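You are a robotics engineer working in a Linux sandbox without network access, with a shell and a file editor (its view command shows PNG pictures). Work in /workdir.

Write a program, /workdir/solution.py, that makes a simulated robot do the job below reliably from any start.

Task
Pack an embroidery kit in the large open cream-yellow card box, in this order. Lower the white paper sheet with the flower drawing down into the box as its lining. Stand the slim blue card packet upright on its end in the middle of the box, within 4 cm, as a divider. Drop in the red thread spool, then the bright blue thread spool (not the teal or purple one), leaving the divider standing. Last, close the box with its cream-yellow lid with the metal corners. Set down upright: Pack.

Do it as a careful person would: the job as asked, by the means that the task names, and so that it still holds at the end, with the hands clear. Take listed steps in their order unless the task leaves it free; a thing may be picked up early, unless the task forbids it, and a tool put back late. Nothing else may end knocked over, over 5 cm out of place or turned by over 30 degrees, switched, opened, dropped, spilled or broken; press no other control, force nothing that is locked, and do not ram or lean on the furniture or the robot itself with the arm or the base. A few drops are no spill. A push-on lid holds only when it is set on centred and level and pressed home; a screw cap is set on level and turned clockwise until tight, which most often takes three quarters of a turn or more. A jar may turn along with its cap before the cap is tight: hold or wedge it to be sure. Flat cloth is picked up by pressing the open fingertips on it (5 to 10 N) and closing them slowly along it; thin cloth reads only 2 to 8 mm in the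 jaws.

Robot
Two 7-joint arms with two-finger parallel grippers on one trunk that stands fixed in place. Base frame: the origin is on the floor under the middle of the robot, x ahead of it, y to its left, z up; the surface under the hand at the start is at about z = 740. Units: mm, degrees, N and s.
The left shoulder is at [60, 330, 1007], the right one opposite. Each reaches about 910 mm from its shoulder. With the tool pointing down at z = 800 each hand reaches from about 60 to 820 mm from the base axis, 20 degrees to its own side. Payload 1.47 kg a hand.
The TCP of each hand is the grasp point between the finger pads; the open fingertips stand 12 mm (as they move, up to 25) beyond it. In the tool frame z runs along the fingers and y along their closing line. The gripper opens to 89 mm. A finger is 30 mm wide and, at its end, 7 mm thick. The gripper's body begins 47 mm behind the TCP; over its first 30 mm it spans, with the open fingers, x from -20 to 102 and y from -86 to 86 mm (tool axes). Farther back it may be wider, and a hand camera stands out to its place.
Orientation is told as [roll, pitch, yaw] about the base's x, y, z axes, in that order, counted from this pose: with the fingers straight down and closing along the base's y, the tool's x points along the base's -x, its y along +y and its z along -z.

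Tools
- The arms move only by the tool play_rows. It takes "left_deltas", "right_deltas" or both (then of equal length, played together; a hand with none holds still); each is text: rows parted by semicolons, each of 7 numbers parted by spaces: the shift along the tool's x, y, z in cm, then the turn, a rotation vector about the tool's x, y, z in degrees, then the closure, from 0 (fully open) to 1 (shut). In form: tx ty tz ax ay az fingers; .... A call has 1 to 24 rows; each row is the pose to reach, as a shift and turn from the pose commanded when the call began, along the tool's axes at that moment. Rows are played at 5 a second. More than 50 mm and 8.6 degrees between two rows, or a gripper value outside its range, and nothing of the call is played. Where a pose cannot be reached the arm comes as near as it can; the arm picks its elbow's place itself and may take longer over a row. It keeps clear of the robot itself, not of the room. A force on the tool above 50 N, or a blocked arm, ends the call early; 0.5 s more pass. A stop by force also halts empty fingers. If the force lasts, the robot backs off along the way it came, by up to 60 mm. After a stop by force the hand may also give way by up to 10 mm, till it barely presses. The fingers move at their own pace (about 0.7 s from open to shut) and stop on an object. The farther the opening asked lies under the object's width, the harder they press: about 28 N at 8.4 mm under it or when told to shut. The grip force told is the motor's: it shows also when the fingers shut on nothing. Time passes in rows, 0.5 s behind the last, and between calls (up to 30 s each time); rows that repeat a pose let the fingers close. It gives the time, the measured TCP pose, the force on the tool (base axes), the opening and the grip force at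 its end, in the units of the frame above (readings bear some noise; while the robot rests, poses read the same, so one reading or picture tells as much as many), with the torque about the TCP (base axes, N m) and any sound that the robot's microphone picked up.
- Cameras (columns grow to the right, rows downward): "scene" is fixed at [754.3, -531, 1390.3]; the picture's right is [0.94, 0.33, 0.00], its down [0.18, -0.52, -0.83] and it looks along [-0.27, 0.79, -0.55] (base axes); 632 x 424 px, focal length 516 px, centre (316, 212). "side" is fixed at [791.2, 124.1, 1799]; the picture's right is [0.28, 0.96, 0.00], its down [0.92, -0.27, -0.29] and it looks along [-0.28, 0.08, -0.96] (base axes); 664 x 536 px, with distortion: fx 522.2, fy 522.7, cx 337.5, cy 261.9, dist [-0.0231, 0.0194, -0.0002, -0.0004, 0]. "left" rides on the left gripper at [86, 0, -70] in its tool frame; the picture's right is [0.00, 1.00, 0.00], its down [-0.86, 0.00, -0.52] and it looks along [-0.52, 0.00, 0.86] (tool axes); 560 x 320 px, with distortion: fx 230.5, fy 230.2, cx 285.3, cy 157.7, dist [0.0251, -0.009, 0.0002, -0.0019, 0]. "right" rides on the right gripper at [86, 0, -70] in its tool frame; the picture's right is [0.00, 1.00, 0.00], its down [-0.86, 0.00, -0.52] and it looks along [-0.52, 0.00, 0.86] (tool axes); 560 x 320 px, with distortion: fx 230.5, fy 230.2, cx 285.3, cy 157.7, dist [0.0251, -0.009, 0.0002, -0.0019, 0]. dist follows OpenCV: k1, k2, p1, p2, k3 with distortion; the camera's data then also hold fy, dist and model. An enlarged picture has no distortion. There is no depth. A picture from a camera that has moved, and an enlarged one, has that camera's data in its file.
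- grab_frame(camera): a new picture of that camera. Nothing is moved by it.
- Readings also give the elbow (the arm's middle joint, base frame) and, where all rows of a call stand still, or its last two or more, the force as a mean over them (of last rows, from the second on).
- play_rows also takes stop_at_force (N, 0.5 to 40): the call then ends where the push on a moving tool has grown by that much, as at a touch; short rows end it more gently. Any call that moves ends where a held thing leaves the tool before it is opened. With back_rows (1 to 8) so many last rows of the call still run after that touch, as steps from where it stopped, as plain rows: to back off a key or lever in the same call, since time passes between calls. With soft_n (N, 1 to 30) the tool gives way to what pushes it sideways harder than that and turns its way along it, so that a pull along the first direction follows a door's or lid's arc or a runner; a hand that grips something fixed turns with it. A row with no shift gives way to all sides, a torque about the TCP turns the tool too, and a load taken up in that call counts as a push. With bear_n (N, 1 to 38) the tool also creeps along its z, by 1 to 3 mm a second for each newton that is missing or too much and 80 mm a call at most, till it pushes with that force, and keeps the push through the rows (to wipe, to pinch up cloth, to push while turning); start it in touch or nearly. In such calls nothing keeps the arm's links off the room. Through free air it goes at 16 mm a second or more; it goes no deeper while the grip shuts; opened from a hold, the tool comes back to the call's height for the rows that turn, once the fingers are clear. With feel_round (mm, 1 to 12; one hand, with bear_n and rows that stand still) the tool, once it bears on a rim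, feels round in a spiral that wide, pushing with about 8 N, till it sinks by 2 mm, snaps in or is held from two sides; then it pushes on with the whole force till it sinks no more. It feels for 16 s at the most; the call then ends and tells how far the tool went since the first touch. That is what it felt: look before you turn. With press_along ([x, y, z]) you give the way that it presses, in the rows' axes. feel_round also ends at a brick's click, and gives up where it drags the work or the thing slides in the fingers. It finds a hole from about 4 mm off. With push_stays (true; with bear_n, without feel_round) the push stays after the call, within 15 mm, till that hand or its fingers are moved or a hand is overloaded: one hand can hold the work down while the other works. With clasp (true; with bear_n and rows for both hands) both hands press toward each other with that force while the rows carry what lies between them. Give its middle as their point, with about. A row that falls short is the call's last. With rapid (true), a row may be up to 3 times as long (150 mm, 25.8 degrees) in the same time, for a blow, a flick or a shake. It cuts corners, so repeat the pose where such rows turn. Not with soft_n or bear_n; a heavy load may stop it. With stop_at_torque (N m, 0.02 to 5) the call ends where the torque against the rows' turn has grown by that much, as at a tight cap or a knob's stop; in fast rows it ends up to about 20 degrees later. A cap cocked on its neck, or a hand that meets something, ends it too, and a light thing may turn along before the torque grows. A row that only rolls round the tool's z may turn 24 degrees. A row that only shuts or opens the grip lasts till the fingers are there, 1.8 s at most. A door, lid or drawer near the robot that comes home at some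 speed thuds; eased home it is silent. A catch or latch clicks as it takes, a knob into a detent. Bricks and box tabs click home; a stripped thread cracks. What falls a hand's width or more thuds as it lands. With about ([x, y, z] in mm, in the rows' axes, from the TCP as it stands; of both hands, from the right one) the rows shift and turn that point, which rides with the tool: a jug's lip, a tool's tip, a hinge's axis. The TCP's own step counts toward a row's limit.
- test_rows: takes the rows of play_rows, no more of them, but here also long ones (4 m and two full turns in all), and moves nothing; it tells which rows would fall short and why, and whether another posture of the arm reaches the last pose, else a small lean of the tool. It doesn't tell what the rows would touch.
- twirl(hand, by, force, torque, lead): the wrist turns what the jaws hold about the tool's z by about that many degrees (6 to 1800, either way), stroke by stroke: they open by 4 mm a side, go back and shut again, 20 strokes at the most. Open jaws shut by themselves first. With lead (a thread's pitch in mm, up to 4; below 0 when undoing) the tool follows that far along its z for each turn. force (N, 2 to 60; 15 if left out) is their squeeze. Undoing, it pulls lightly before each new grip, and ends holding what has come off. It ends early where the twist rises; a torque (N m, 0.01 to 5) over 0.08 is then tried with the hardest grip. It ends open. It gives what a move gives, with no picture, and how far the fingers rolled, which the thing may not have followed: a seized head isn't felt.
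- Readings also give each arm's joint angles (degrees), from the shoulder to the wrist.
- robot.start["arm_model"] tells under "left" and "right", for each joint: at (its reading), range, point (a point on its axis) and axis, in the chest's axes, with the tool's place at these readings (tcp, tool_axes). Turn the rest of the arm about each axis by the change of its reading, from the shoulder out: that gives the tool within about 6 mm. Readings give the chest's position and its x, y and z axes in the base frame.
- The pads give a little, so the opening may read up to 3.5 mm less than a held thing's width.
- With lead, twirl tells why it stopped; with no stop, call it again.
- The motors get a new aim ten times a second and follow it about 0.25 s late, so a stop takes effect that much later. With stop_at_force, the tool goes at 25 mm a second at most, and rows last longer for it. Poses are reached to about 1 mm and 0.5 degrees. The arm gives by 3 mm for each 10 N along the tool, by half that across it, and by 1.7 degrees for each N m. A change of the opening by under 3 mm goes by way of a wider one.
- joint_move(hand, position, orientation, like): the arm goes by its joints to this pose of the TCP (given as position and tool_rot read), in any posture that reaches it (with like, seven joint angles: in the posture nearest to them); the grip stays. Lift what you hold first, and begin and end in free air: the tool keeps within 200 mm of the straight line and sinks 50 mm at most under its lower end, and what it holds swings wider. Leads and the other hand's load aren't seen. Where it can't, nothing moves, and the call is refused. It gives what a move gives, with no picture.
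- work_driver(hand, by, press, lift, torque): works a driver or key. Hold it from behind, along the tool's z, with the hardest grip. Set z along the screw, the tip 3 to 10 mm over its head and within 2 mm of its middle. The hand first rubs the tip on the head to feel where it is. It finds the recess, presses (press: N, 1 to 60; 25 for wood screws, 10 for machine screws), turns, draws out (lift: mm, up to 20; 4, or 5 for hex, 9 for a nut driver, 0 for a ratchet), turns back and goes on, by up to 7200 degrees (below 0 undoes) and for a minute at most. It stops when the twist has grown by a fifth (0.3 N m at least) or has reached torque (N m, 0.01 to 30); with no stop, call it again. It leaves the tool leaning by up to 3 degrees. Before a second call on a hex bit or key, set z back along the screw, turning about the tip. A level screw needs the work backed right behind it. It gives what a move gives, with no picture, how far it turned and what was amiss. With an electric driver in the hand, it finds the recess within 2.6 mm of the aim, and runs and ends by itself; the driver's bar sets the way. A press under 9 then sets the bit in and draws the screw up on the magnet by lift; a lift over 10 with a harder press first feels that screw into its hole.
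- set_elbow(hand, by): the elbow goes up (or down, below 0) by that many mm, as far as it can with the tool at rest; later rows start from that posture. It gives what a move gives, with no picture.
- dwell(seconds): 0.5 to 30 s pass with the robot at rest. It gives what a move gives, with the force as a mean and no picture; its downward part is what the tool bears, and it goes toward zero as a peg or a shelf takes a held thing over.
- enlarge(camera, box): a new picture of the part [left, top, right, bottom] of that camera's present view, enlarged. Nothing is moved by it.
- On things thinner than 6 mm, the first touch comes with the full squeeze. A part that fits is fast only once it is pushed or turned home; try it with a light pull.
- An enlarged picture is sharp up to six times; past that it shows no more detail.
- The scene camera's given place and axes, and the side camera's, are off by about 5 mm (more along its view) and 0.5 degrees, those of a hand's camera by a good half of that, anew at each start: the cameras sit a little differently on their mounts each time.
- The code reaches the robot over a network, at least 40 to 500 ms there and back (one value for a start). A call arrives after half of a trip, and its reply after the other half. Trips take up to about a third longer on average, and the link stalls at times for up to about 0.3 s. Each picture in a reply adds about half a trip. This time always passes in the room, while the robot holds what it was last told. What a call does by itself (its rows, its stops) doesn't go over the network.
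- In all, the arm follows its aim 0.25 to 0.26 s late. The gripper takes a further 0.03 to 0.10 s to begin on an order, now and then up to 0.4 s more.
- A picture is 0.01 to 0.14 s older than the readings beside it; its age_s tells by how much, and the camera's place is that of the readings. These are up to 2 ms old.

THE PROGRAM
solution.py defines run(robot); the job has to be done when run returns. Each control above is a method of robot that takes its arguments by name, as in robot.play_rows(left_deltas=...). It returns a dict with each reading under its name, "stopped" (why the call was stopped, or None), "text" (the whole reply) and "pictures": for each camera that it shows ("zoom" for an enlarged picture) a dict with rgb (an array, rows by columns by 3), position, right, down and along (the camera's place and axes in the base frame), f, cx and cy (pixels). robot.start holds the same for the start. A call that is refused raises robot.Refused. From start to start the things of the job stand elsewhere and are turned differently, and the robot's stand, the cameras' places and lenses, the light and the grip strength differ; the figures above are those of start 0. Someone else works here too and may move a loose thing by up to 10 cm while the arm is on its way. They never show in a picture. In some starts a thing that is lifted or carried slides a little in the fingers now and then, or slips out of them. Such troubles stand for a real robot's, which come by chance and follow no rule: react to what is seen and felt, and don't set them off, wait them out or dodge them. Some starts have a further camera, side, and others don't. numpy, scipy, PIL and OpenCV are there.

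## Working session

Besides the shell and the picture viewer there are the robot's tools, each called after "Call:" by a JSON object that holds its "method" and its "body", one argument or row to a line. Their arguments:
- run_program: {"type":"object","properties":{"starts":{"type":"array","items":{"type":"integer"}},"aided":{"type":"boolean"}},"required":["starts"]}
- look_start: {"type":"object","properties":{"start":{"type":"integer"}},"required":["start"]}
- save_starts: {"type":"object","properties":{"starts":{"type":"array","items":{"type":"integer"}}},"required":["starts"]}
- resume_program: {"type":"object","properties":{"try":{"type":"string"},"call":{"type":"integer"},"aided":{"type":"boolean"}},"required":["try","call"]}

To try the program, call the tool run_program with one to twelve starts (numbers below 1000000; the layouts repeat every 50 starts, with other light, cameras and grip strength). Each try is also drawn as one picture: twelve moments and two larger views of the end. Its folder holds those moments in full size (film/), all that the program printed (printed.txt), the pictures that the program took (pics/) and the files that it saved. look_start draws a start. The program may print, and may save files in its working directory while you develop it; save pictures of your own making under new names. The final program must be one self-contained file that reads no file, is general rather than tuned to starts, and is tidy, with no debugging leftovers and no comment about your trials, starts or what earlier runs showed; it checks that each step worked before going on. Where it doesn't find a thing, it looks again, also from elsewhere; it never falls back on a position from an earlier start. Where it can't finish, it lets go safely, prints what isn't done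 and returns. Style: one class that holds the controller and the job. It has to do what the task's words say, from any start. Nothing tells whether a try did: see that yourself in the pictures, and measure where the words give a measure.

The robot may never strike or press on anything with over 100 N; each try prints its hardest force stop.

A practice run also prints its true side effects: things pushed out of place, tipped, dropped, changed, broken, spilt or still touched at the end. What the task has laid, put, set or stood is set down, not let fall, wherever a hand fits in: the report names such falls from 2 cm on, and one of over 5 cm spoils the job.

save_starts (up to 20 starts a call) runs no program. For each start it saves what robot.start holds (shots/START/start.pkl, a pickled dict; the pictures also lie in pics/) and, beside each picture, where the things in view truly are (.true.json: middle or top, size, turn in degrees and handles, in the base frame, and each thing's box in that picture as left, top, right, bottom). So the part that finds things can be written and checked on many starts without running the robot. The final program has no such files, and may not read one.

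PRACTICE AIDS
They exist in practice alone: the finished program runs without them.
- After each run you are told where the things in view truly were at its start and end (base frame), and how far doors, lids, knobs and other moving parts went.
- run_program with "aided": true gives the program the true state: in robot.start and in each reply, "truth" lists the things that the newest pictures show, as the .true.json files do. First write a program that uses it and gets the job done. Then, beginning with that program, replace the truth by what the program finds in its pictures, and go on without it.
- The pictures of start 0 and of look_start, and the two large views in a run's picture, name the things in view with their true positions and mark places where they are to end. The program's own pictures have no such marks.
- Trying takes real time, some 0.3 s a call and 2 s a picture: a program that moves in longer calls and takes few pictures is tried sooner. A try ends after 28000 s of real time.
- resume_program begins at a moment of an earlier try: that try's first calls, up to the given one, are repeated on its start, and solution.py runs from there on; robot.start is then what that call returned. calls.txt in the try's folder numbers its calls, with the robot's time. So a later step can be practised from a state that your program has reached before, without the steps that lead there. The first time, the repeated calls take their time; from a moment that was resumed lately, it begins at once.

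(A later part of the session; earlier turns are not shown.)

```bash
cd /workdir; cat > summ.py <<'E'
import pickle,json,glob,os
import numpy as np
for s in range(50):
    if not os.path.exists(f'shots/{s}'): continue
    d=pickle.load(open(f'shots/{s}/start.pkl','rb'))
    T={}
    for f in glob.glob(f'shots/{s}/pics/*.true.json'):
        for t in json.load(open(f))['things']:
            k=(t['name'],tuple(t.get('centre',t.get('top'))))
            T[k]=t
    print('==',s,list(d['pictures']),d['left_position'],d['left_tool_rot'],d['right_position'],d['right_tool_rot'],d['chest position'],d['pictures']['scene']['position'])
    for k in sorted(T):
        t=T[k]
        if 'top' in t: continue
        print('   ',k[0],k[1],t.get('size'),t.get('yaw'),t.get('tilt'),t.get('foot_top_z'),t.get('corners',''))
E
python3 summ.py | head -230
```

```text
== 0 ['scene', 'right', 'left', 'side'] [422.7, 481.3, 1085.3] [0.0, 0.0, 0.0] [318.4, 34.0, 1150.4] [0.0, 0.0, 0.0] [-0.0, -0.2, 1006.9] [ 754.3 -531.  1390.3]
    archive box (430.0, 0.0, 778.0) [252.0, 167.0, 76.0] 0.0 0 [740.0, 816.0] 
    archive box lid (430.0, 0.0, 806.0) [260.0, 175.0, 26.0] 0.0 0 [793.0, 819.0] 
    bead pack (566.0, 535.0, 795.0) [44.0, 20.0, 110.0] 170.0 0 [740.0, 850.0] 
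    cream storage box (740.0, 220.0, 802.0) [230.0, 299.0, 124.0] 0.0 0 [740.0, 864.0] 
    cream storage box lid (430.0, 0.0, 835.0) [238.0, 307.0, 32.0] 0.0 0 [819.0, 851.0] 
    lint roller (610.0, 710.0, 766.0) [217.0, 51.0, 51.0] -85.0 0 [740.0, 791.0] 
    pattern sheet (480.0, 300.0, 740.0) None None None None [[538.0, 230.0, 740.0], [527.0, 377.0, 740.0], [422.0, 370.0, 740.0], [433.0, 222.0, 740.0]]
    thread spool (450.0, 450.0, 755.0) [30.0, 30.0, 56.0] -105.0 90 [740.0, 770.0] 
    thread spool (450.0, 530.0, 755.0) [30.0, 30.0, 56.0] -105.0 90 [740.0, 770.0] 
== 1 ['scene', 'right', 'left', 'side'] [343.0, 310.6, 1121.0] [0.0, 0.0, 0.0] [500.6, -26.7, 1093.2] [0.0, 0.0, 0.0] [-0.1, -0.2, 1007.0] [1033.6 -342.5 1501.5]
    archive box (430.0, -50.0, 778.0) [252.0, 167.0, 76.0] 0.0 0 [740.0, 816.0] 
    archive box lid (430.0, -50.0, 806.0) [260.0, 175.0, 26.0] 0.0 0 [793.0, 819.0] 
    bead pack (428.0, 536.0, 795.0) [44.0, 20.0, 110.0] 161.0 0 [740.0, 850.0] 
    cream storage box (729.0, 134.0, 802.0) [230.0, 299.0, 124.0] 13.0 0 [740.0, 864.0] 
    cream storage box lid (430.0, -50.0, 835.0) [238.0, 307.0, 32.0] 0.0 0 [819.0, 851.0] 
    pattern sheet (480.0, 250.0, 740.0) None None None None [[538.0, 180.0, 740.0], [527.0, 327.0, 740.0], [422.0, 320.0, 740.0], [433.0, 172.0, 740.0]]
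    thread spool (450.0, 400.0, 755.0) [30.0, 30.0, 56.0] -105.0 90 [740.0, 770.0] 
    thread spool (450.0, 480.0, 755.0) [30.0, 30.0, 56.0] -105.0 90 [740.0, 770.0] 
== 2 ['scene', 'right', 'left', 'side'] [355.2, 296.8, 1138.5] [0.0, 0.0, 0.0] [462.5, -21.5, 1094.2] [0.0, 0.0, 0.0] [0.0, 0.1, 1007.0] [1073.6  470.7 1636.5]
    archive box (430.0, -100.0, 778.0) [252.0, 167.0, 76.0] 0.0 0 [740.0, 816.0] 
    archive box lid (430.0, -100.0, 806.0) [260.0, 175.0, 26.0] 0.0 0 [793.0, 819.0] 
    bead pack (493.0, 566.0, 795.0) [44.0, 20.0, 110.0] 110.0 0 [740.0, 850.0] 
    cream storage box (741.0, 58.0, 802.0) [230.0, 299.0, 124.0] -1.0 0 [740.0, 864.0] 
    cream storage box lid (430.0, -100.0, 835.0) [238.0, 307.0, 32.0] 0.0 0 [819.0, 851.0] 
    pattern sheet (480.0, 200.0, 740.0) None None None None [[538.0, 130.0, 740.0], [527.0, 277.0, 740.0], [422.0, 270.0, 740.0], [433.0, 122.0, 740.0]]
    thread spool (450.0, 350.0, 755.0) [30.0, 30.0, 56.0] -105.0 90 [740.0, 770.0] 
    thread spool (450.0, 430.0, 755.0) [30.0, 30.0, 56.0] -105.0 90 [740.0, 770.0] 
== 3 ['scene', 'right', 'left', 'side'] [352.5, 477.3, 1132.1] [0.0, 0.0, 0.0] [390.9, 21.9, 1133.0] [0.0, 0.0, 0.0] [-0.1, 0.0, 1007.0] [ 680.3 -422.3 1557.5]
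    archive box (380.0, 0.0, 778.0) [252.0, 167.0, 76.0] 0.0 0 [740.0, 816.0] 
    archive box lid (380.0, 0.0, 806.0) [260.0, 175.0, 26.0] 0.0 0 [793.0, 819.0] 
    bead pack (317.0, 538.0, 795.0) [44.0, 20.0, 110.0] 60.0 0 [740.0, 850.0] 
    cream storage box (694.0, 172.0, 802.0) [230.0, 299.0, 124.0] -6.0 0 [740.0, 864.0] 
    cream storage box lid (380.0, 0.0, 835.0) [238.0, 307.0, 32.0] 0.0 0 [819.0, 851.0] 
    pattern sheet (430.0, 300.0, 740.0) None None None None [[488.0, 230.0, 740.0], [477.0, 377.0, 740.0], [372.0, 370.0, 740.0], [383.0, 222.0, 740.0]]
    thread spool (400.0, 450.0, 755.0) [30.0, 30.0, 56.0] -105.0 90 [740.0, 770.0] 
    thread spool (400.0, 530.0, 755.0) [30.0, 30.0, 56.0] -105.0 90 [740.0, 770.0] 
== 4 ['scene', 'right', 'left', 'side'] [356.0, 532.8, 1100.4] [0.0, 0.0, 0.0] [318.5, 35.2, 1178.3] [0.0, 0.0, 0.0] [0.1, 0.0, 1007.0] [ 754.6 -798.1 1605.8]
    archive box (380.0, 0.0, 778.0) [252.0, 167.0, 76.0] 0.0 0 [740.0, 816.0] 
    archive box lid (380.0, 0.0, 806.0) [260.0, 175.0, 26.0] 0.0 0 [793.0, 819.0] 
    bead pack (490.0, 554.0, 795.0) [44.0, 20.0, 110.0] -163.0 0 [740.0, 850.0] 
    cream storage box (660.0, 212.0, 802.0) [230.0, 299.0, 124.0] -176.0 0 [740.0, 864.0] 
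    cream storage box lid (380.0, 0.0, 835.0) [238.0, 307.0, 32.0] 0.0 0 [819.0, 851.0] 
    lint roller (560.0, 710.0, 766.0) [217.0, 51.0, 51.0] -85.0 0 [740.0, 791.0] 
    pattern sheet (430.0, 300.0, 740.0) None None None None [[488.0, 230.0, 740.0], [477.0, 377.0, 740.0], [372.0, 370.0, 740.0], [383.0, 222.0, 740.0]]
    thread spool (400.0, 450.0, 755.0) [30.0, 30.0, 56.0] -105.0 90 [740.0, 770.0] 
    thread spool (400.0, 530.0, 755.0) [30.0, 30.0, 56.0] -105.0 90 [740.0, 770.0] 
== 5 ['scene', 'right', 'left', 'side'] [303.3, 247.7, 1180.3] [0.0, 0.0, 0.0] [462.7, -11.4, 1088.5] [0.0, 0.0, -0.1] [-0.0, -0.1, 1006.9] [1048.4 -182.  1603.1]
    archive box (430.0, -50.0, 778.0) [252.0, 167.0, 76.0] 0.0 0 [740.0, 816.0] 
    archive box lid (430.0, -50.0, 806.0) [260.0, 175.0, 26.0] 0.0 0 [793.0, 819.0] 
    bead pack (660.0, 473.0, 795.0) [44.0, 20.0, 110.0] 117.0 0 [740.0, 850.0] 
    cream storage box (755.0, 142.0, 802.0) [230.0, 299.0, 124.0] -176.0 0 [740.0, 864.0] 
    cream storage box lid (430.0, -50.0, 835.0) [238.0, 307.0, 32.0] 0.0 0 [819.0, 851.0] 
    pattern sheet (480.0, 250.0, 740.0) None None None None [[538.0, 180.0, 740.0], [527.0, 327.0, 740.0], [422.0, 320.0, 740.0], [433.0, 172.0, 740.0]]
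    thread spool (450.0, 400.0, 755.0) [30.0, 30.0, 56.0] -105.0 90 [740.0, 770.0] 
    thread spool (450.0, 480.0, 755.0) [30.0, 30.0, 56.0] -105.0 90 [740.0, 770.0] 
== 6 ['scene', 'right', 'left', 'side'] [396.9, 455.6, 1101.2] [0.0, 0.0, 0.0] [391.6, -5.1, 1146.1] [0.0, 0.0, 0.0] [-0.1, -0.1, 1007.0] [ 826.9  843.9 1405.5]
    archive box (380.0, -50.0, 778.0) [252.0, 167.0, 76.0] 0.0 0 [740.0, 816.0] 
    archive box lid (380.0, -50.0, 806.0) [260.0, 175.0, 26.0] 0.0 0 [793.0, 819.0] 
    bead pack (480.0, 507.0, 795.0) [44.0, 20.0, 110.0] -162.0 0 [740.0, 850.0] 
    cream storage box (710.0, 131.0, 802.0) [230.0, 299.0, 124.0] -179.0 0 [740.0, 864.0] 
    cream storage box lid (380.0, -50.0, 835.0) [238.0, 307.0, 32.0] 0.0 0 [819.0, 851.0] 
    lint roller (560.0, 660.0, 766.0) [217.0, 51.0, 51.0] -85.0 0 [740.0, 791.0] 
    pattern sheet (430.0, 250.0, 740.0) None None None None [[488.0, 180.0, 740.0], [477.0, 327.0, 740.0], [372.0, 320.0, 740.0], [383.0, 172.0, 740.0]]
    thread spool (400.0, 400.0, 755.0) [30.0, 30.0, 56.0] -105.0 90 [740.0, 770.0] 
    thread spool (400.0, 480.0, 755.0) [30.0, 30.0, 56.0] -105.0 90 [740.0, 770.0] 
== 7 ['scene', 'right', 'left', 'side'] [381.2, 399.7, 1168.6] [0.0, 0.0, 0.0] [388.0, -52.6, 1078.5] [0.0, 0.0, 0.0] [0.0, 0.0, 1007.2] [ 707.7  833.5 1477.2]
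    archive box (430.0, -50.0, 778.0) [252.0, 167.0, 76.0] 0.0 0 [740.0, 816.0] 
    archive box lid (430.0, -50.0, 806.0) [260.0, 175.0, 26.0] 0.0 0 [793.0, 819.0] 
    bead pack (561.0, 188.0, 795.0) [44.0, 20.0, 110.0] -39.0 0 [740.0, 850.0] 
    cream storage box (740.0, 170.0, 802.0) [230.0, 299.0, 124.0] 0.0 0 [740.0, 864.0] 
    cream storage box lid (430.0, -50.0, 835.0) [238.0, 307.0, 32.0] 0.0 0 [819.0, 851.0] 
    pattern sheet (480.0, 250.0, 740.0) None None None None [[538.0, 180.0, 740.0], [527.0, 327.0, 740.0], [422.0, 320.0, 740.0], [433.0, 172.0, 740.0]]
    thread spool (450.0, 400.0, 755.0) [30.0, 30.0, 56.0] -105.0 90 [740.0, 770.0] 
    thread spool (450.0, 480.0, 755.0) [30.0, 30.0, 56.0] -105.0 90 [740.0, 770.0] 
== 8 ['scene', 'right', 'left', 'side'] [420.7, 483.1, 1077.7] [0.0, 0.0, 0.0] [317.1, 45.6, 1163.0] [0.0, -0.1, -0.1] [0.2, -0.0, 1007.0] [ 339.3 -533.2 1426.8]
    archive box (330.0, 0.0, 778.0) [252.0, 167.0, 76.0] 0.0 0 [740.0, 816.0] 
    archive box lid (330.0, 0.0, 806.0) [260.0, 175.0, 26.0] 0.0 0 [793.0, 819.0] 
    bead pack (586.0, 497.0, 795.0) [44.0, 20.0, 110.0] -71.0 0 [740.0, 850.0] 
    cream storage box (636.0, 159.0, 802.0) [230.0, 299.0, 124.0] 177.0 0 [740.0, 864.0] 
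    cream storage box lid (330.0, 0.0, 835.0) [238.0, 307.0, 32.0] 0.0 0 [819.0, 851.0] 
    lint roller (510.0, 710.0, 766.0) [217.0, 51.0, 51.0] -85.0 0 [740.0, 791.0] 
    pattern sheet (380.0, 300.0, 740.0) None None None None [[438.0, 230.0, 740.0], [427.0, 377.0, 740.0], [322.0, 370.0, 740.0], [333.0, 222.0, 740.0]]
    sponge (600.0, 660.0, 756.0) None None None None [[636.0, 620.0, 743.0], [624.0, 708.0, 743.0], [564.0, 700.0, 757.0], [577.0, 611.0, 769.0]]
    thread spool (350.0, 450.0, 755.0) [30.0, 30.0, 56.0] -105.0 90 [740.0, 770.0] 
    thread spool (350.0, 530.0, 755.0) [30.0, 30.0, 56.0] -105.0 90 [740.0, 770.0] 
== 9 ['scene', 'right', 'left', 'side'] [350.0, 425.4, 1143.6] [0.0, 0.0, 0.0] [391.5, 1.3, 1130.3] [0.0, 0.0, 0.0] [0.0, -0.1, 1007.1] [ 844.3 -496.5 1494.2]
    archive box (380.0, -100.0, 778.0) [252.0, 167.0, 76.0] 0.0 0 [740.0, 816.0] 
    archive box lid (380.0, -100.0, 806.0) [260.0, 175.0, 26.0] 0.0 0 [793.0, 819.0] 
    bead pack (424.0, 570.0, 795.0) [44.0, 20.0, 110.0] -133.0 0 [740.0, 850.0] 
    cream storage box (679.0, 151.0, 802.0) [230.0, 299.0, 124.0] 95.0 0 [740.0, 864.0] 
    cream storage box lid (380.0, -100.0, 835.0) [238.0, 307.0, 32.0] 0.0 0 [819.0, 851.0] 
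    pattern sheet (430.0, 200.0, 740.0) None None None None [[488.0, 130.0, 740.0], [477.0, 277.0, 740.0], [372.0, 270.0, 740.0], [383.0, 122.0, 740.0]]
    thread spool (400.0, 350.0, 755.0) [30.0, 30.0, 56.0] -105.0 90 [740.0, 770.0] 
    thread spool (400.0, 430.0, 755.0) [30.0, 30.0, 56.0] -105.0 90 [740.0, 770.0] 
== 10 ['scene', 'right', 'left', 'side'] [424.2, 511.6, 1178.5] [0.0, 0.0, 0.0] [319.6, -21.1, 1144.3] [0.0, 0.0, 0.0] [-0.1, -0.0, 1007.1] [1029.3 -427.7 1427.4]
    archive box (430.0, -50.0, 778.0) [252.0, 167.0, 76.0] 0.0 0 [740.0, 816.0] 
    archive box lid (430.0, -50.0, 806.0) [260.0, 175.0, 26.0] 0.0 0 [793.0, 819.0] 
    bead pack (600.0, 477.0, 795.0) [44.0, 20.0, 110.0] -110.0 0 [740.0, 850.0] 
    cream storage box (769.0, 189.0, 802.0) [230.0, 299.0, 124.0] 180.0 0 [740.0, 864.0] 
    cream storage box lid (430.0, -50.0, 835.0) [238.0, 307.0, 32.0] 0.0 0 [819.0, 851.0] 
    pattern sheet (480.0, 250.0, 740.0) None None None None [[538.0, 180.0, 740.0], [527.0, 327.0, 740.0], [422.0, 320.0, 740.0], [433.0, 172.0, 740.0]]
    thread spool (450.0, 400.0, 755.0) [30.0, 30.0, 56.0] -105.0 90 [740.0, 770.0] 
    thread spool (450.0, 480.0, 755.0) [30.0, 30.0, 56.0] -105.0 90 [740.0, 770.0] 
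== 11 ['scene', 'right', 'left', 'side'] [321.7, 332.9, 1134.5] [0.0, 0.0, 0.0] [391.5, -4.7, 1168.8] [0.0, 0.0, 0.0] [0.0, 0.0, 1007.0] [ 777.7 -427.3 1535. ]
    archive box (380.0, -50.0, 778.0) [252.0, 167.0, 76.0] 0.0 0 [740.0, 816.0] 
    archive box lid (380.0, -50.0, 806.0) [260.0, 175.0, 26.0] 0.0 0 [793.0, 819.0] 
    bead pack (524.0, 502.0, 795.0) [44.0, 20.0, 110.0] -145.0 0 [740.0, 850.0] 
    cream storage box (690.0, 170.0, 802.0) [230.0, 299.0, 124.0] 0.0 0 [740.0, 864.0] 
    cream storage box lid (380.0, -50.0, 835.0) [238.0, 307.0, 32.0] 0.0 0 [819.0, 851.0] 
    pattern sheet (430.0, 250.0, 740.0) None None None None [[488.0, 180.0, 740.0], [477.0, 327.0, 740.0], [372.0, 320.0, 740.0], [383.0, 172.0, 740.0]]
    thread spool (400.0, 400.0, 755.0) [30.0, 30.0, 56.0] -105.0 90 [740.0, 770.0] 
    thread spool (400.0, 480.0, 755.0) [30.0, 30.0, 56.0] -105.0 90 [740.0, 770.0] 
== 12 ['scene', 'right', 'left', 'side'] [456.1, 468.0, 1099.1] [0.0, 0.0, 0.0] [391.3, 0.9, 1128.1] [0.0, 0.0, 0.0] [0.2, 0.0, 1007.0] [1020.4  273.6 1641.9]
    archive box (380.0, -50.0, 778.0) [252.0, 167.0, 76.0] 0.0 0 [740.0, 816.0] 
    archive box lid (380.0, -50.0, 806.0) [260.0, 175.0, 26.0] 0.0 0 [793.0, 819.0] 
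    bead pack (565.0, 494.0, 795.0) [44.0, 20.0, 110.0] -44.0 0 [740.0, 850.0] 
    cream storage box (690.0, 170.0, 802.0) [230.0, 299.0, 124.0] 0.0 0 [740.0, 864.0] 
    cream storage box lid (380.0, -50.0, 835.0) [238.0, 307.0, 32.0] 0.0 0 [819.0, 851.0] 
    lint roller (560.0, 660.0, 766.0) [217.0, 51.0, 51.0] -85.0 0 [740.0, 791.0] 
    pattern sheet (430.0, 250.0, 740.0) None None None None [[488.0, 180.0, 740.0], [477.0, 327.0, 740.0], [372.0, 320.0, 740.0], [383.0, 172.0, 740.0]]
    sponge (650.0, 610.0, 756.0) None None None None [[686.0, 570.0, 743.0], [674.0, 658.0, 743.0], [614.0, 650.0, 757.0], [627.0, 561.0, 769.0]]
    thread spool (400.0, 400.0, 755.0) [30.0, 30.0, 56.0] -105.0 90 [740.0, 770.0] 
    thread spool (400.0, 480.0, 755.0) [30.0, 30.0, 56.0] -105.0 90 [740.0, 770.0] 
== 13 ['scene', 'right', 'left', 'side'] [344.0, 381.8, 1139.1] [0.0, 0.0, 0.0] [462.9, 3.2, 1099.0] [0.0, -0.1, 0.0] [-0.0, -0.1, 1007.0] [ 692.   794.4 1583.1]
    archive box (380.0, 0.0, 778.0) [252.0, 167.0, 76.0] 0.0 0 [740.0, 816.0] 
    archive box lid (380.0, 0.0, 806.0) [260.0, 175.0, 26.0] 0.0 0 [793.0, 819.0] 
    bead pack (630.0, 545.0, 795.0) [44.0, 20.0, 110.0] 127.0 0 [740.0, 850.0] 
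    cream storage box (690.0, 174.0, 802.0) [230.0, 299.0, 124.0] 3.0 0 [740.0, 864.0] 
    cream storage box lid (380.0, 0.0, 835.0) [238.0, 307.0, 32.0] 0.0 0 [819.0, 851.0] 
    pattern sheet (430.0, 300.0, 740.0) None None None None [[488.0, 230.0, 740.0], [477.0, 377.0, 740.0], [372.0, 370.0, 740.0], [383.0, 222.0, 740.0]]
    thread spool (400.0, 450.0, 755.0) [30.0, 30.0, 56.0] -105.0 90 [740.0, 770.0] 
    thread spool (400.0, 530.0, 755.0) [30.0, 30.0, 56.0] -105.0 90 [740.0, 770.0] 
== 14 ['scene', 'right', 'left', 'side'] [358.1, 293.3, 1132.3] [0.0, 0.0, 0.0] [390.4, -29.0, 1184.5] [0.0, 0.0, 0.0] [-0.2, -0.0, 1007.1] [ 758.2  866.7 1406.3]
    archive box (380.0, -50.0, 778.0) [252.0, 167.0, 76.0] 0.0 0 [740.0, 816.0] 
    archive box lid (380.0, -50.0, 806.0) [260.0, 175.0, 26.0] 0.0 0 [793.0, 819.0] 
    bead pack (542.0, 355.0, 795.0) [44.0, 20.0, 110.0] -104.0 0 [740.0, 850.0] 
    cream storage box (725.0, 139.0, 802.0) [230.0, 299.0, 124.0] 2.0 0 [740.0, 864.0] 
    cream storage box lid (380.0, -50.0, 835.0) [238.0, 307.0, 32.0] 0.0 0 [819.0, 851.0] 
    pattern sheet (430.0, 250.0, 740.0) None None None None [[488.0, 180.0, 740.0], [477.0, 327.0, 740.0], [372.0, 320.0, 740.0], [383.0, 172.0, 740.0]]
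    thread spool (400.0, 400.0, 755.0) [30.0, 30.0, 56.0] -105.0 90 [740.0, 770.0] 
    thread spool (400.0, 480.0, 755.0) [30.0, 30.0, 56.0] -105.0 90 [740.0, 770.0] 
== 15 ['scene', 'right', 'left', 'side'] [326.6, 466.1, 1139.9] [0.0, 0.0, 0.0] [390.2, 33.8, 1083.5] [0.0, -0.1, -0.1] [-0.1, -0.0, 1007.2] [ 629.2  887.3 1630. ]
    archive box (330.0, 0.0, 778.0) [252.0, 167.0, 76.0] 0.0 0 [740.0, 816.0] 
    archive box lid (330.0, 0.0, 806.0) [260.0, 175.0, 26.0] 0.0 0 [793.0, 819.0] 
    bead pack (360.0, 642.0, 795.0) [44.0, 20.0, 110.0] 152.0 0 [740.0, 850.0] 
    cream storage box (667.0, 220.0, 802.0) [230.0, 299.0, 124.0] -176.0 0 [740.0, 864.0] 
    cream storage box lid (330.0, 0.0, 835.0) [238.0, 307.0, 32.0] 0.0 0 [819.0, 851.0] 
    pattern sheet (380.0, 300.0, 740.0) None None None None [[438.0, 230.0, 740.0], [427.0, 377.0, 740.0], [322.0, 370.0, 740.0], [333.0, 222.0, 740.0]]
    thread spool (350.0, 450.0, 755.0) [30.0, 30.0, 56.0] -105.0 90 [740.0, 770.0] 
    thread spool (350.0, 530.0, 755.0) [30.0, 30.0, 56.0] -105.0 90 [740.0, 770.0] 
== 16 ['scene', 'right', 'left', 'side'] [309.7, 239.7, 1181.2] [0.0, 0.0, 0.0] [389.9, -37.2, 1084.6] [0.0, 0.0, 0.0] [-0.1, -0.0, 1007.0] [ 739.5  638.6 1601.4]
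    archive box (380.0, -100.0, 778.0) [252.0, 167.0, 76.0] 0.0 0 [740.0, 816.0] 
    archive box lid (380.0, -100.0, 806.0) [260.0, 175.0, 26.0] 0.0 0 [793.0, 819.0] 
    bead pack (583.0, 391.0, 795.0) [44.0, 20.0, 110.0] -175.0 0 [740.0, 850.0] 
    cream storage box (690.0, 120.0, 802.0) [230.0, 299.0, 124.0] 0.0 0 [740.0, 864.0] 
    cream storage box lid (380.0, -100.0, 835.0) [238.0, 307.0, 32.0] 0.0 0 [819.0, 851.0] 
    pattern sheet (430.0, 200.0, 740.0) None None None None [[488.0, 130.0, 740.0], [477.0, 277.0, 740.0], [372.0, 270.0, 740.0], [383.0, 122.0, 740.0]]
    thread spool (400.0, 350.0, 755.0) [30.0, 30.0, 56.0] -105.0 90 [740.0, 770.0] 
    thread spool (400.0, 430.0, 755.0) [30.0, 30.0, 56.0] -105.0 90 [740.0, 770.0] 
== 17 ['scene', 'right', 'left', 'side'] [401.6, 499.0, 1112.3] [0.0, 0.0, 0.0] [391.4, 7.5, 1169.5] [0.0, 0.0, 0.0] [-0.1, -0.0, 1007.2] [ 638.9 -451.1 1572.8]
    archive box (380.0, -50.0, 778.0) [252.0, 167.0, 76.0] 0.0 0 [740.0, 816.0] 
    archive box lid (380.0, -50.0, 806.0) [260.0, 175.0, 26.0] 0.0 0 [793.0, 819.0] 
    bead pack (630.0, 438.0, 795.0) [44.0, 20.0, 110.0] -158.0 0 [740.0, 850.0] 
    cream storage box (669.0, 181.0, 802.0) [230.0, 299.0, 124.0] -1.0 0 [740.0, 864.0] 
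    cream storage box lid (380.0, -50.0, 835.0) [238.0, 307.0, 32.0] 0.0 0 [819.0, 851.0] 
    lint roller (560.0, 660.0, 766.0) [217.0, 51.0, 51.0] -85.0 0 [740.0, 791.0] 
    pattern sheet (430.0, 250.0, 740.0) None None None None [[488.0, 180.0, 740.0], [477.0, 327.0, 740.0], [372.0, 320.0, 740.0], [383.0, 172.0, 740.0]]
    sponge (650.0, 610.0, 756.0) None None None None [[686.0, 570.0, 743.0], [674.0, 658.0, 743.0], [614.0, 650.0, 757.0], [627.0, 561.0, 769.0]]
    thread spool (400.0, 400.0, 755.0) [30.0, 30.0, 56.0] -105.0 90 [740.0, 770.0] 
    thread spool (400.0, 480.0, 755.0) [30.0, 30.0, 56.0] -105.0 90 [740.0, 770.0] 
== 18 ['scene', 'right', 'left', 'side'] [392.5, 460.2, 1077.5] [0.0, 0.0, 0.0] [319.6, 22.2, 1183.8] [0.0, 0.0, 0.0] [0.2, -0.1, 1007.1] [ 660.3  840.7 1560.6]
    archive box (380.0, 0.0, 778.0) [252.0, 167.0, 76.0] 0.0 0 [740.0, 816.0] 
    archive box lid (380.0, 0.0, 806.0) [260.0, 175.0, 26.0] 0.0 0 [793.0, 819.0] 
    bead pack (313.0, 512.0, 795.0) [44.0, 20.0, 110.0] -2.0 0 [740.0, 850.0] 
    cream storage box (697.0, 152.0, 802.0) [230.0, 299.0, 124.0] -86.0 0 [740.0, 864.0] 
    cream storage box lid (380.0, 0.0, 835.0) [238.0, 307.0, 32.0] 0.0 0 [819.0, 851.0] 
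    lint roller (560.0, 710.0, 766.0) [217.0, 51.0, 51.0] -85.0 0 [740.0, 791.0] 
    pattern sheet (430.0, 300.0, 740.0) None None None None [[488.0, 230.0, 740.0], [477.0, 377.0, 740.0], [372.0, 370.0, 740.0], [383.0, 222.0, 740.0]]
    thread spool (400.0, 450.0, 755.0) [30.0, 30.0, 56.0] -105.0 90 [740.0, 770.0] 
    thread spool (400.0, 530.0, 755.0) [30.0, 30.0, 56.0] -105.0 90 [740.0, 770.0] 
== 19 ['scene', 'right', 'left', 'side'] [344.3, 309.2, 1137.3] [0.0, 0.0, 0.0] [388.6, -48.4, 1100.0] [0.0, 0.0, 0.0] [-0.1, -0.0, 1006.9] [ 638.4  782.6 1556.4]
    archive box (380.0, -50.0, 778.0) [252.0, 167.0, 76.0] 0.0 0 [740.0, 816.0] 
    archive box lid (380.0, -50.0, 806.0) [260.0, 175.0, 26.0] 0.0 0 [793.0, 819.0] 
    bead pack (656.0, 317.0, 795.0) [44.0, 20.0, 110.0] 34.0 0 [740.0, 850.0] 
    cream storage box (687.0, 123.0, 802.0) [230.0, 299.0, 124.0] 89.0 0 [740.0, 864.0] 
    cream storage box lid (380.0, -50.0, 835.0) [238.0, 307.0, 32.0] 0.0 0 [819.0, 851.0] 
    pattern sheet (430.0, 250.0, 740.0) None None None None [[488.0, 180.0, 740.0], [477.0, 327.0, 740.0], [372.0, 320.0, 740.0], [383.0, 172.0, 740.0]]
    thread spool (400.0, 400.0, 755.0) [30.0, 30.0, 56.0] -105.0 90 [740.0, 770.0] 
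    thread spool (400.0, 480.0, 755.0) [30.0, 30.0, 56.0] -105.0 90 [740.0, 770.0] 
== 20 ['scene', 'right', 'left', 'side'] [345.9, 307.8, 1141.0] [0.0, 0.0, 0.0] [460.7, -43.0, 1127.5] [0.0, 0.0, 0.0] [0.1, 0.0, 1006.9] [ 762.9  950.8 1874.6]
    archive box (430.0, -50.0, 778.0) [252.0, 167.0, 76.0] 0.0 0 [740.0, 816.0] 
    archive box lid (430.0, -50.0, 806.0) [260.0, 175.0, 26.0] 0.0 0 [793.0, 819.0] 
    bead pack (661.0, 373.0, 795.0) [44.0, 20.0, 110.0] 170.0 0 [740.0, 850.0] 
    cream storage box (748.0, 153.0, 802.0) [230.0, 299.0, 124.0] 12.0 0 [740.0, 864.0] 
    cream storage box lid (430.0, -50.0, 835.0) [238.0, 307.0, 32.0] 0.0 0 [819.0, 851.0] 
    pattern sheet (480.0, 250.0, 740.0) None None None None [[538.0, 180.0, 740.0], [527.0, 327.0, 740.0], [422.0, 320.0, 740.0], [433.0, 172.0, 740.0]]
    thread spool (450.0, 400.0, 755.0) [30.0, 30.0, 56.0] -105.0 90 [740.0, 770.0] 
    thread spool (450.0, 480.0, 755.0) [30.0, 30.0, 56.0] -105.0 90 [740.0, 770.0] 
== 21 ['scene', 'right', 'left', 'side'] [400.0, 512.6, 1107.2] [0.0, 0.0, 0.0] [390.2, 32.4, 1101.5] [-0.1, 0.0, 0.0] [0.1, -0.2, 1006.9] [ 882.6  733.5 1595.7]
    archive box (330.0, -50.0, 778.0) [252.0, 167.0, 76.0] 0.0 0 [740.0, 816.0] 
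    archive box lid (330.0, -50.0, 806.0) [260.0, 175.0, 26.0] 0.0 0 [793.0, 819.0] 
    bead pack (401.0, 616.0, 795.0) [44.0, 20.0, 110.0] 103.0 0 [740.0, 850.0] 
    cream storage box (625.0, 132.0, 802.0) [230.0, 299.0, 124.0] -169.0 0 [740.0, 864.0] 
    cream storage box lid (330.0, -50.0, 835.0) [238.0, 307.0, 32.0] 0.0 0 [819.0, 851.0] 
    lint roller (510.0, 660.0, 766.0) [217.0, 51.0, 51.0] -85.0 0 [740.0, 791.0] 
    pattern sheet (380.0, 250.0, 740.0) None None None None [[438.0, 180.0, 740.0], [427.0, 327.0, 740.0], [322.0, 320.0, 740.0], [333.0, 172.0, 740.0]]
    sponge (600.0, 610.0, 756.0) None None None None [[636.0, 570.0, 743.0], [624.0, 658.0, 743.0], [564.0, 650.0, 757.0], [577.0, 561.0, 769.0]]
    thread spool (350.0, 400.0, 755.0) [30.0, 30.0, 56.0] -105.0 90 [740.0, 770.0] 
    thread spool (350.0, 480.0, 755.0) [30.0, 30.0, 56.0] -105.0 90 [740.0, 770.0] 
== 22 ['scene', 'right', 'left', 'side'] [355.3, 296.6, 1119.5] [0.0, 0.0, 0.0] [318.4, -33.8, 1147.1] [0.0, 0.0, 0.0] [0.0, 0.1, 1007.1] [ 680.1 -567.1 1519.7]
    archive box (380.0, -100.0, 778.0) [252.0, 167.0, 76.0] 0.0 0 [740.0, 816.0] 
    archive box lid (380.0, -100.0, 806.0) [260.0, 175.0, 26.0] 0.0 0 [793.0, 819.0] 
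    bead pack (502.0, 465.0, 795.0) [44.0, 20.0, 110.0] -144.0 0 [740.0, 850.0] 
    cream storage box (698.0, 75.0, 802.0) [230.0, 299.0, 124.0] 168.0 0 [740.0, 864.0] 
    cream storage box lid (380.0, -100.0, 835.0) [238.0, 307.0, 32.0] 0.0 0 [819.0, 851.0] 
    pattern sheet (430.0, 200.0, 740.0) None None None None [[488.0, 130.0, 740.0], [477.0, 277.0, 740.0], [372.0, 270.0, 740.0], [383.0, 122.0, 740.0]]
    thread spool (400.0, 350.0, 755.0) [30.0, 30.0, 56.0] -105.0 90 [740.0, 770.0] 
    thread spool (400.0, 430.0, 755.0) [30.0, 30.0, 56.0] -105.0 90 [740.0, 770.0] 
== 23 ['scene', 'right', 'left', 'side'] [324.6, 437.7, 1159.3] [0.0, 0.0, 0.0] [389.3, 42.2, 1128.9] [0.0, 0.0, 0.0] [0.0, -0.1, 1007.1] [ 770.3 -660.3 1808.2]
    archive box (330.0, 0.0, 778.0) [252.0, 167.0, 76.0] 0.0 0 [740.0, 816.0] 
    archive box lid (330.0, 0.0, 806.0) [260.0, 175.0, 26.0] 0.0 0 [793.0, 819.0] 
    bead pack (302.0, 361.0, 795.0) [44.0, 20.0, 110.0] 106.0 0 [740.0, 850.0] 
    cream storage box (639.0, 251.0, 802.0) [230.0, 299.0, 124.0] 88.0 0 [740.0, 864.0] 
    cream storage box lid (330.0, 0.0, 835.0) [238.0, 307.0, 32.0] 0.0 0 [819.0, 851.0] 
    pattern sheet (380.0, 300.0, 740.0) None None None None [[438.0, 230.0, 740.0], [427.0, 377.0, 740.0], [322.0, 370.0, 740.0], [333.0, 222.0, 740.0]]
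    thread spool (350.0, 450.0, 755.0) [30.0, 30.0, 56.0] -105.0 90 [740.0, 770.0] 
    thread spool (350.0, 530.0, 755.0) [30.0, 30.0, 56.0] -105.0 90 [740.0, 770.0] 
== 24 ['scene', 'right', 'left', 'side'] [400.0, 401.8, 1168.9] [0.0, 0.0, 0.0] [317.9, 39.4, 1138.4] [0.0, 0.0, 0.0] [0.1, 0.0, 1007.2] [ 711.9  823.4 1473.5]
    archive box (380.0, -50.0, 778.0) [252.0, 167.0, 76.0] 0.0 0 [740.0, 816.0] Traceback (most recent call last):
  File "/workdir/summ.py", line 11, in <module>
    print('==',s,list(d['pictures']),d['left_position'],d['left_tool_rot'],d['right_position'],d['right_tool_rot'],d['chest position'],d['pictures']['scene']['position'])
    ~~~~~^^^^^^^^^^^^^^^^^^^^^^^^^^^^^^^^^^^^^^^^^^^^^^^^^^^^^^^^^^^^^^^^^^^^^^^^^^^^^^^^^^^^^^^^^^^^^^^^^^^^^^^^^^^^^^^^^^^^^^^^^^^^^^^^^^^^^^^^^^^^^^^^^^^^^^^^^^^^^^^^^
BrokenPipeError: [Errno 32] Broken pipe
```

```bash
cd /workdir; cat > mont.py <<'E'
import pickle,sys,numpy as np,cv2
cam=sys.argv[1]; a,b=int(sys.argv[2]),int(sys.argv[3]); 
ims=[]
for s in range(a,b):
    d=pickle.load(open(f'shots/{s}/start.pkl','rb'))
    if cam not in d['pictures']: continue
    im=d['pictures'][cam]['rgb'][:,:,::-1].copy()
    im=cv2.resize(im,(632,424) if cam in('scene','side') else (560,320))
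    cv2.putText(im,str(s),(5,25),0,0.9,(0,255,0),2)
    ims.append(im)
while len(ims)%3: ims.append(ims[0]*0)
cv2.imwrite('m.png',np.vstack([np.hstack(ims[i:i+3]) for i in range(0,len(ims),3)]))
E
python3 mont.py scene 0 12
```

```text
(no output)
```

View /workdir/m.png

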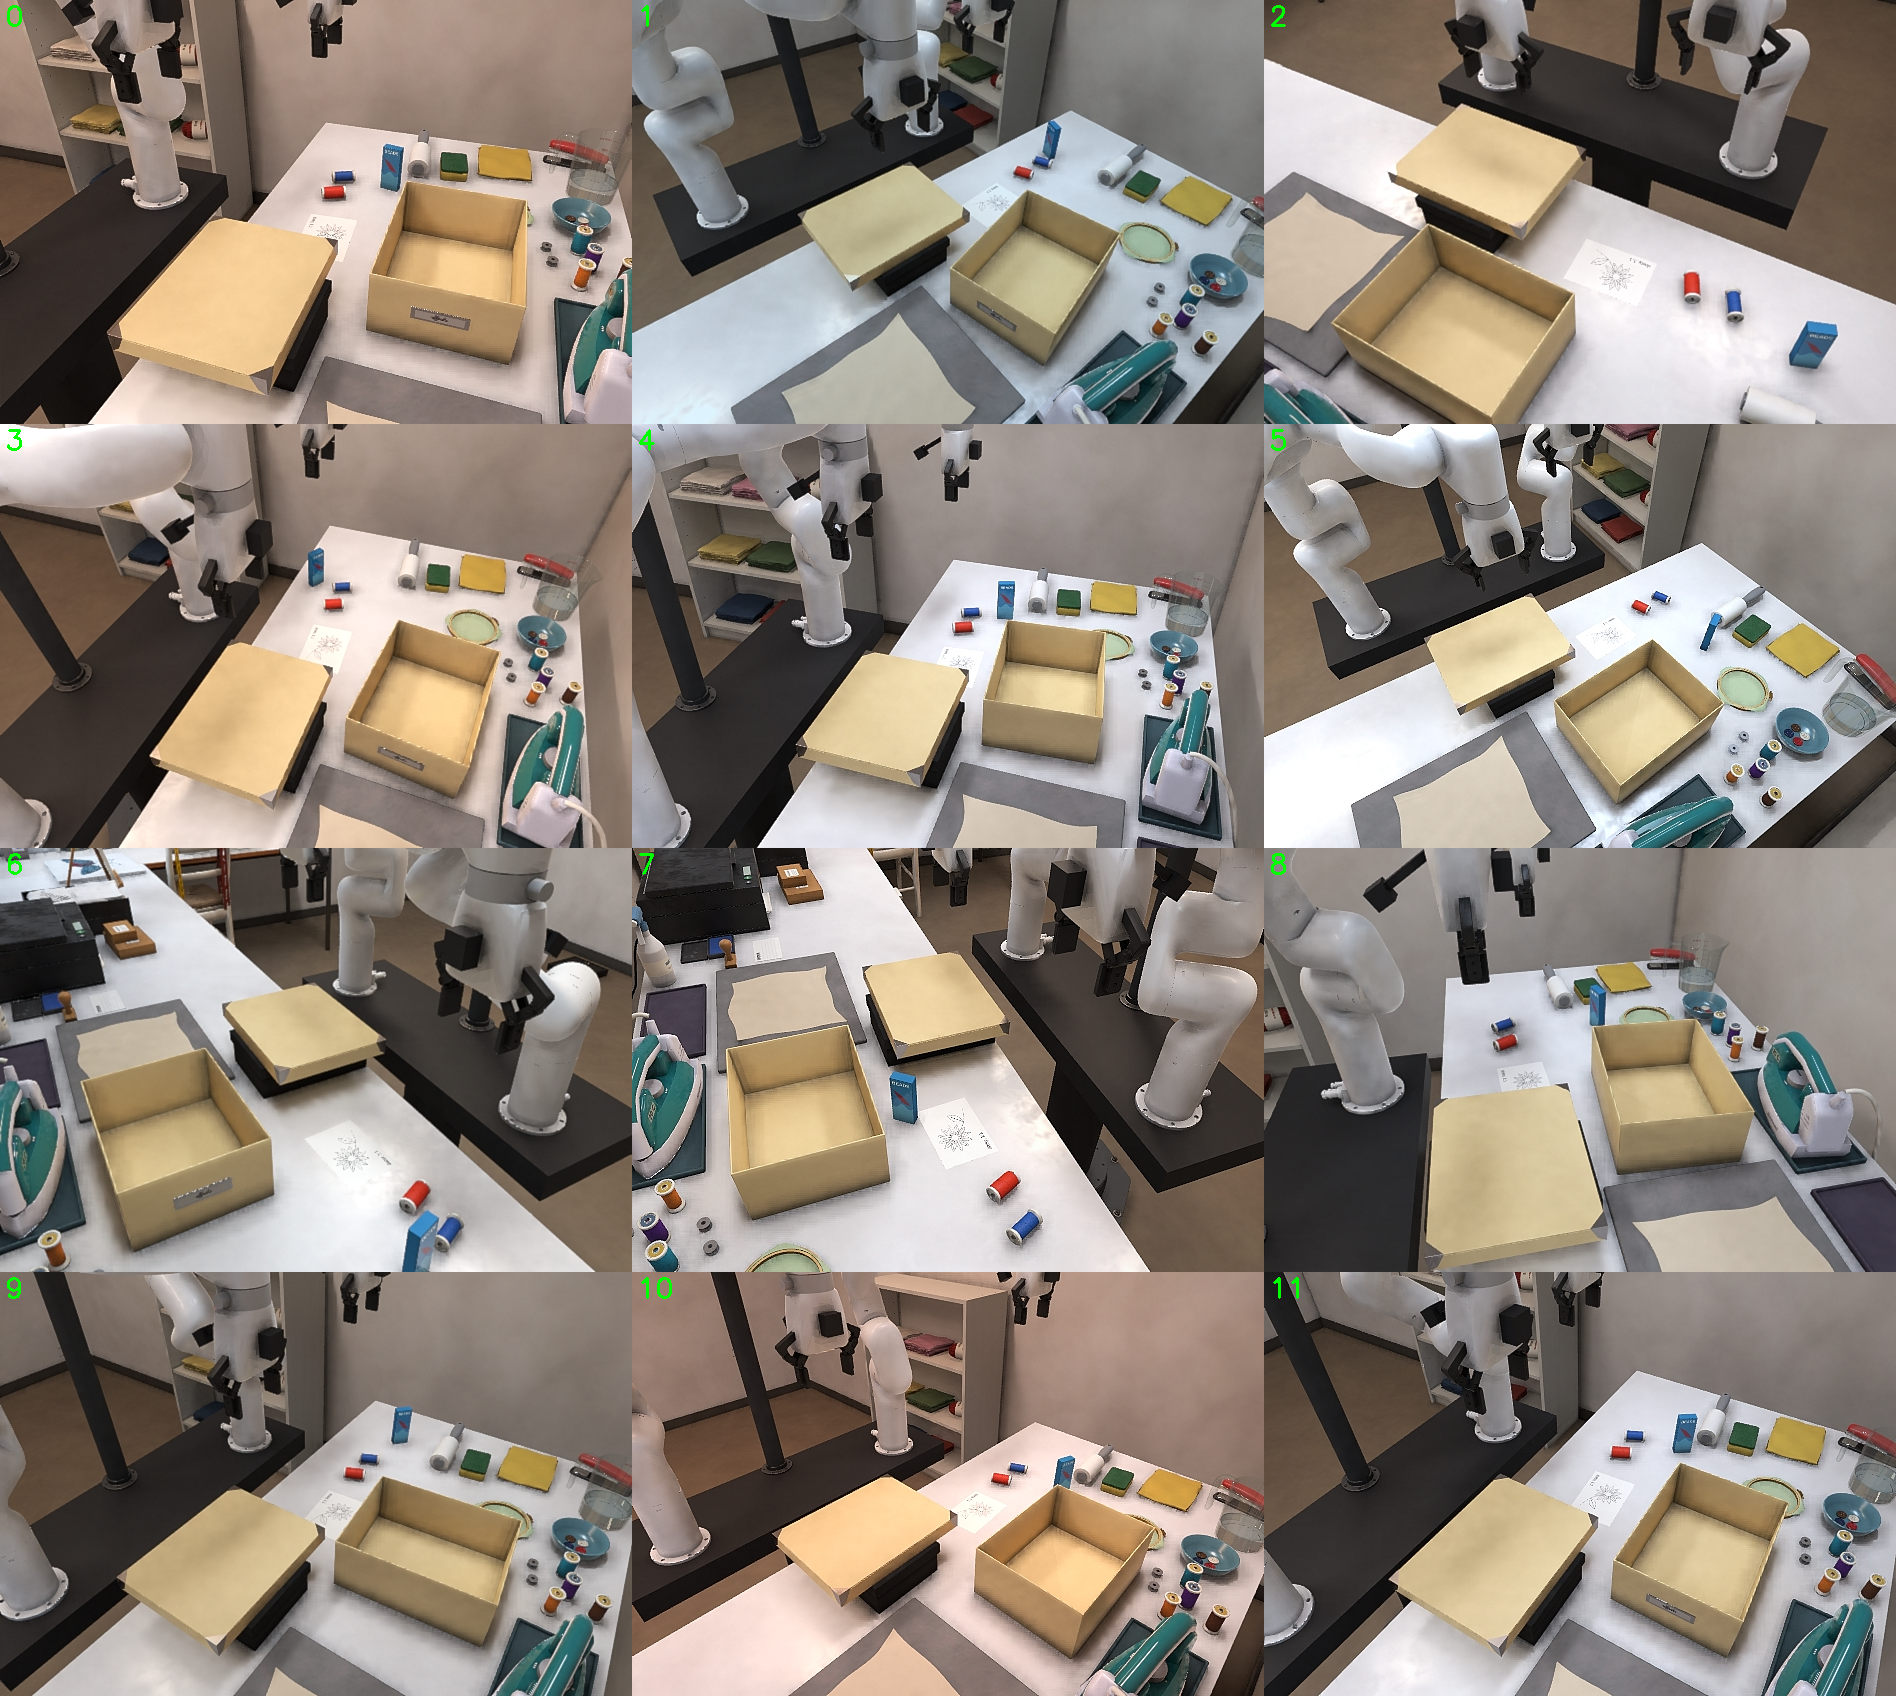

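```bash
cd /workdir; cat > summ.py <<'E'
import pickle,json,glob,os
import numpy as np
for s in range(50):
    if not os.path.exists(f'shots/{s}'): continue
    d=pickle.load(open(f'shots/{s}/start.pkl','rb'))
    T={}
    for f in glob.glob(f'shots/{s}/pics/*.true.json'):
        for t in json.load(open(f))['things']:
            if 'top' in t: continue
            T[t['name']]=t
    f=lambda n:(tuple(int(v) for v in T[n]['centre'][:2]),T[n].get('yaw')) if n in T else None
    print(s,'side' in d['pictures'],'box',f('cream storage box'),'lid',f('cream storage box lid'),'pack',f('bead pack'),'sheet',f('pattern sheet')[0],'sp',f('thread spool'),T['cream storage box']['foot_top_z'])
E
python3 summ.py; python3 mont.py side 0 12
```

```text
0 True box ((740, 220), 0.0) lid ((430, 0), 0.0) pack ((566, 535), 170.0) sheet (480, 300) sp ((450, 530), -105.0) [740.0, 864.0]
1 True box ((729, 134), 13.0) lid ((430, -50), 0.0) pack ((428, 536), 161.0) sheet (480, 250) sp ((450, 480), -105.0) [740.0, 864.0]
2 True box ((741, 58), -1.0) lid ((430, -100), 0.0) pack ((493, 566), 110.0) sheet (480, 200) sp ((450, 430), -105.0) [740.0, 864.0]
3 True box ((694, 172), -6.0) lid ((380, 0), 0.0) pack ((317, 538), 60.0) sheet (430, 300) sp ((400, 530), -105.0) [740.0, 864.0]
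4 True box ((660, 212), -176.0) lid ((380, 0), 0.0) pack ((490, 554), -163.0) sheet (430, 300) sp ((400, 530), -105.0) [740.0, 864.0]
5 True box ((755, 142), -176.0) lid ((430, -50), 0.0) pack ((660, 473), 117.0) sheet (480, 250) sp ((450, 480), -105.0) [740.0, 864.0]
6 True box ((710, 131), -179.0) lid ((380, -50), 0.0) pack ((480, 507), -162.0) sheet (430, 250) sp ((400, 480), -105.0) [740.0, 864.0]
7 True box ((740, 170), 0.0) lid ((430, -50), 0.0) pack ((561, 188), -39.0) sheet (480, 250) sp ((450, 480), -105.0) [740.0, 864.0]
8 True box ((636, 159), 177.0) lid ((330, 0), 0.0) pack ((586, 497), -71.0) sheet (380, 300) sp ((350, 530), -105.0) [740.0, 864.0]
9 True box ((679, 151), 95.0) lid ((380, -100), 0.0) pack ((424, 570), -133.0) sheet (430, 200) sp ((400, 430), -105.0) [740.0, 864.0]
10 True box ((769, 189), 180.0) lid ((430, -50), 0.0) pack ((600, 477), -110.0) sheet (480, 250) sp ((450, 480), -105.0) [740.0, 864.0]
11 True box ((690, 170), 0.0) lid ((380, -50), 0.0) pack ((524, 502), -145.0) sheet (430, 250) sp ((400, 480), -105.0) [740.0, 864.0]
12 True box ((690, 170), 0.0) lid ((380, -50), 0.0) pack ((565, 494), -44.0) sheet (430, 250) sp ((400, 480), -105.0) [740.0, 864.0]
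13 True box ((690, 174), 3.0) lid ((380, 0), 0.0) pack ((630, 545), 127.0) sheet (430, 300) sp ((400, 530), -105.0) [740.0, 864.0]
14 True box ((725, 139), 2.0) lid ((380, -50), 0.0) pack ((542, 355), -104.0) sheet (430, 250) sp ((400, 480), -105.0) [740.0, 864.0]
15 True box ((667, 220), -176.0) lid ((330, 0), 0.0) pack ((360, 642), 152.0) sheet (380, 300) sp ((350, 530), -105.0) [740.0, 864.0]
16 True box ((690, 120), 0.0) lid ((380, -100), 0.0) pack ((583, 391), -175.0) sheet (430, 200) sp ((400, 430), -105.0) [740.0, 864.0]
17 True box ((669, 181), -1.0) lid ((380, -50), 0.0) pack ((630, 438), -158.0) sheet (430, 250) sp ((400, 480), -105.0) [740.0, 864.0]
18 True box ((697, 152), -86.0) lid ((380, 0), 0.0) pack ((313, 512), -2.0) sheet (430, 300) sp ((400, 530), -105.0) [740.0, 864.0]
19 True box ((687, 123), 89.0) lid ((380, -50), 0.0) pack ((656, 317), 34.0) sheet (430, 250) sp ((400, 480), -105.0) [740.0, 864.0]
20 True box ((748, 153), 12.0) lid ((430, -50), 0.0) pack ((661, 373), 170.0) sheet (480, 250) sp ((450, 480), -105.0) [740.0, 864.0]
21 True box ((625, 132), -169.0) lid ((330, -50), 0.0) pack ((401, 616), 103.0) sheet (380, 250) sp ((350, 480), -105.0) [740.0, 864.0]
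22 True box ((698, 75), 168.0) lid ((380, -100), 0.0) pack ((502, 465), -144.0) sheet (430, 200) sp ((400, 430), -105.0) [740.0, 864.0]
23 True box ((639, 251), 88.0) lid ((330, 0), 0.0) pack ((302, 361), 106.0) sheet (380, 300) sp ((350, 530), -105.0) [740.0, 864.0]
24 True box ((690, 170), 0.0) lid ((380, -50), 0.0) pack ((519, 483), -117.0) sheet (430, 250) sp ((400, 480), -105.0) [740.0, 864.0]
25 True box ((631, 185), 85.0) lid ((330, 0), 0.0) pack ((465, 464), -135.0) sheet (380, 300) sp ((350, 530), -105.0) [740.0, 864.0]
26 True box ((740, 170), 0.0) lid ((430, -50), 0.0) pack ((415, 545), 114.0) sheet (480, 250) sp ((450, 480), -105.0) [740.0, 864.0]
27 True box ((740, 120), 0.0) lid ((430, -100), 0.0) pack ((519, 537), -45.0) sheet (480, 200) sp ((450, 430), -105.0) [740.0, 864.0]
28 True box ((640, 170), 0.0) lid ((330, -50), 0.0) pack ((269, 490), -36.0) sheet (380, 250) sp ((350, 480), -105.0) [740.0, 864.0]
29 True box ((740, 220), 0.0) lid ((430, 0), 0.0) pack ((642, 439), -141.0) sheet (480, 300) sp ((450, 530), -105.0) [740.0, 864.0]
30 True box ((690, 120), 0.0) lid ((380, -100), 0.0) pack ((545, 195), 89.0) sheet (430, 200) sp ((400, 430), -105.0) [740.0, 864.0]
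31 True box ((693, 194), 96.0) lid ((380, 0), 0.0) pack ((341, 510), -95.0) sheet (430, 300) sp ((400, 530), -105.0) [740.0, 864.0]
32 True box ((661, 222), 175.0) lid ((380, 0), 0.0) pack ((573, 502), -92.0) sheet (430, 300) sp ((400, 530), -105.0) [740.0, 864.0]
33 True box ((690, 121), -97.0) lid ((380, -50), 0.0) pack ((601, 440), 35.0) sheet (430, 250) sp ((400, 480), -105.0) [740.0, 864.0]
34 True box ((666, 186), -176.0) lid ((330, 0), 0.0) pack ((438, 657), 4.0) sheet (380, 300) sp ((350, 530), -105.0) [740.0, 864.0]
35 True box ((611, 161), 4.0) lid ((330, -50), 0.0) pack ((432, 576), 69.0) sheet (380, 250) sp ((350, 480), -105.0) [740.0, 864.0]
36 True box ((722, 145), 179.0) lid ((430, -50), 0.0) pack ((542, 538), -124.0) sheet (480, 250) sp ((450, 480), -105.0) [740.0, 864.0]
37 True box ((655, 189), 166.0) lid ((330, 0), 0.0) pack ((533, 474), 121.0) sheet (380, 300) sp ((350, 530), -105.0) [740.0, 864.0]
38 True box ((740, 170), 0.0) lid ((430, -50), 0.0) pack ((584, 254), 164.0) sheet (480, 250) sp ((450, 480), -105.0) [740.0, 864.0]
39 True box ((679, 150), 162.0) lid ((380, -50), 0.0) pack ((652, 388), 68.0) sheet (430, 250) sp ((400, 480), -105.0) [740.0, 864.0]
```

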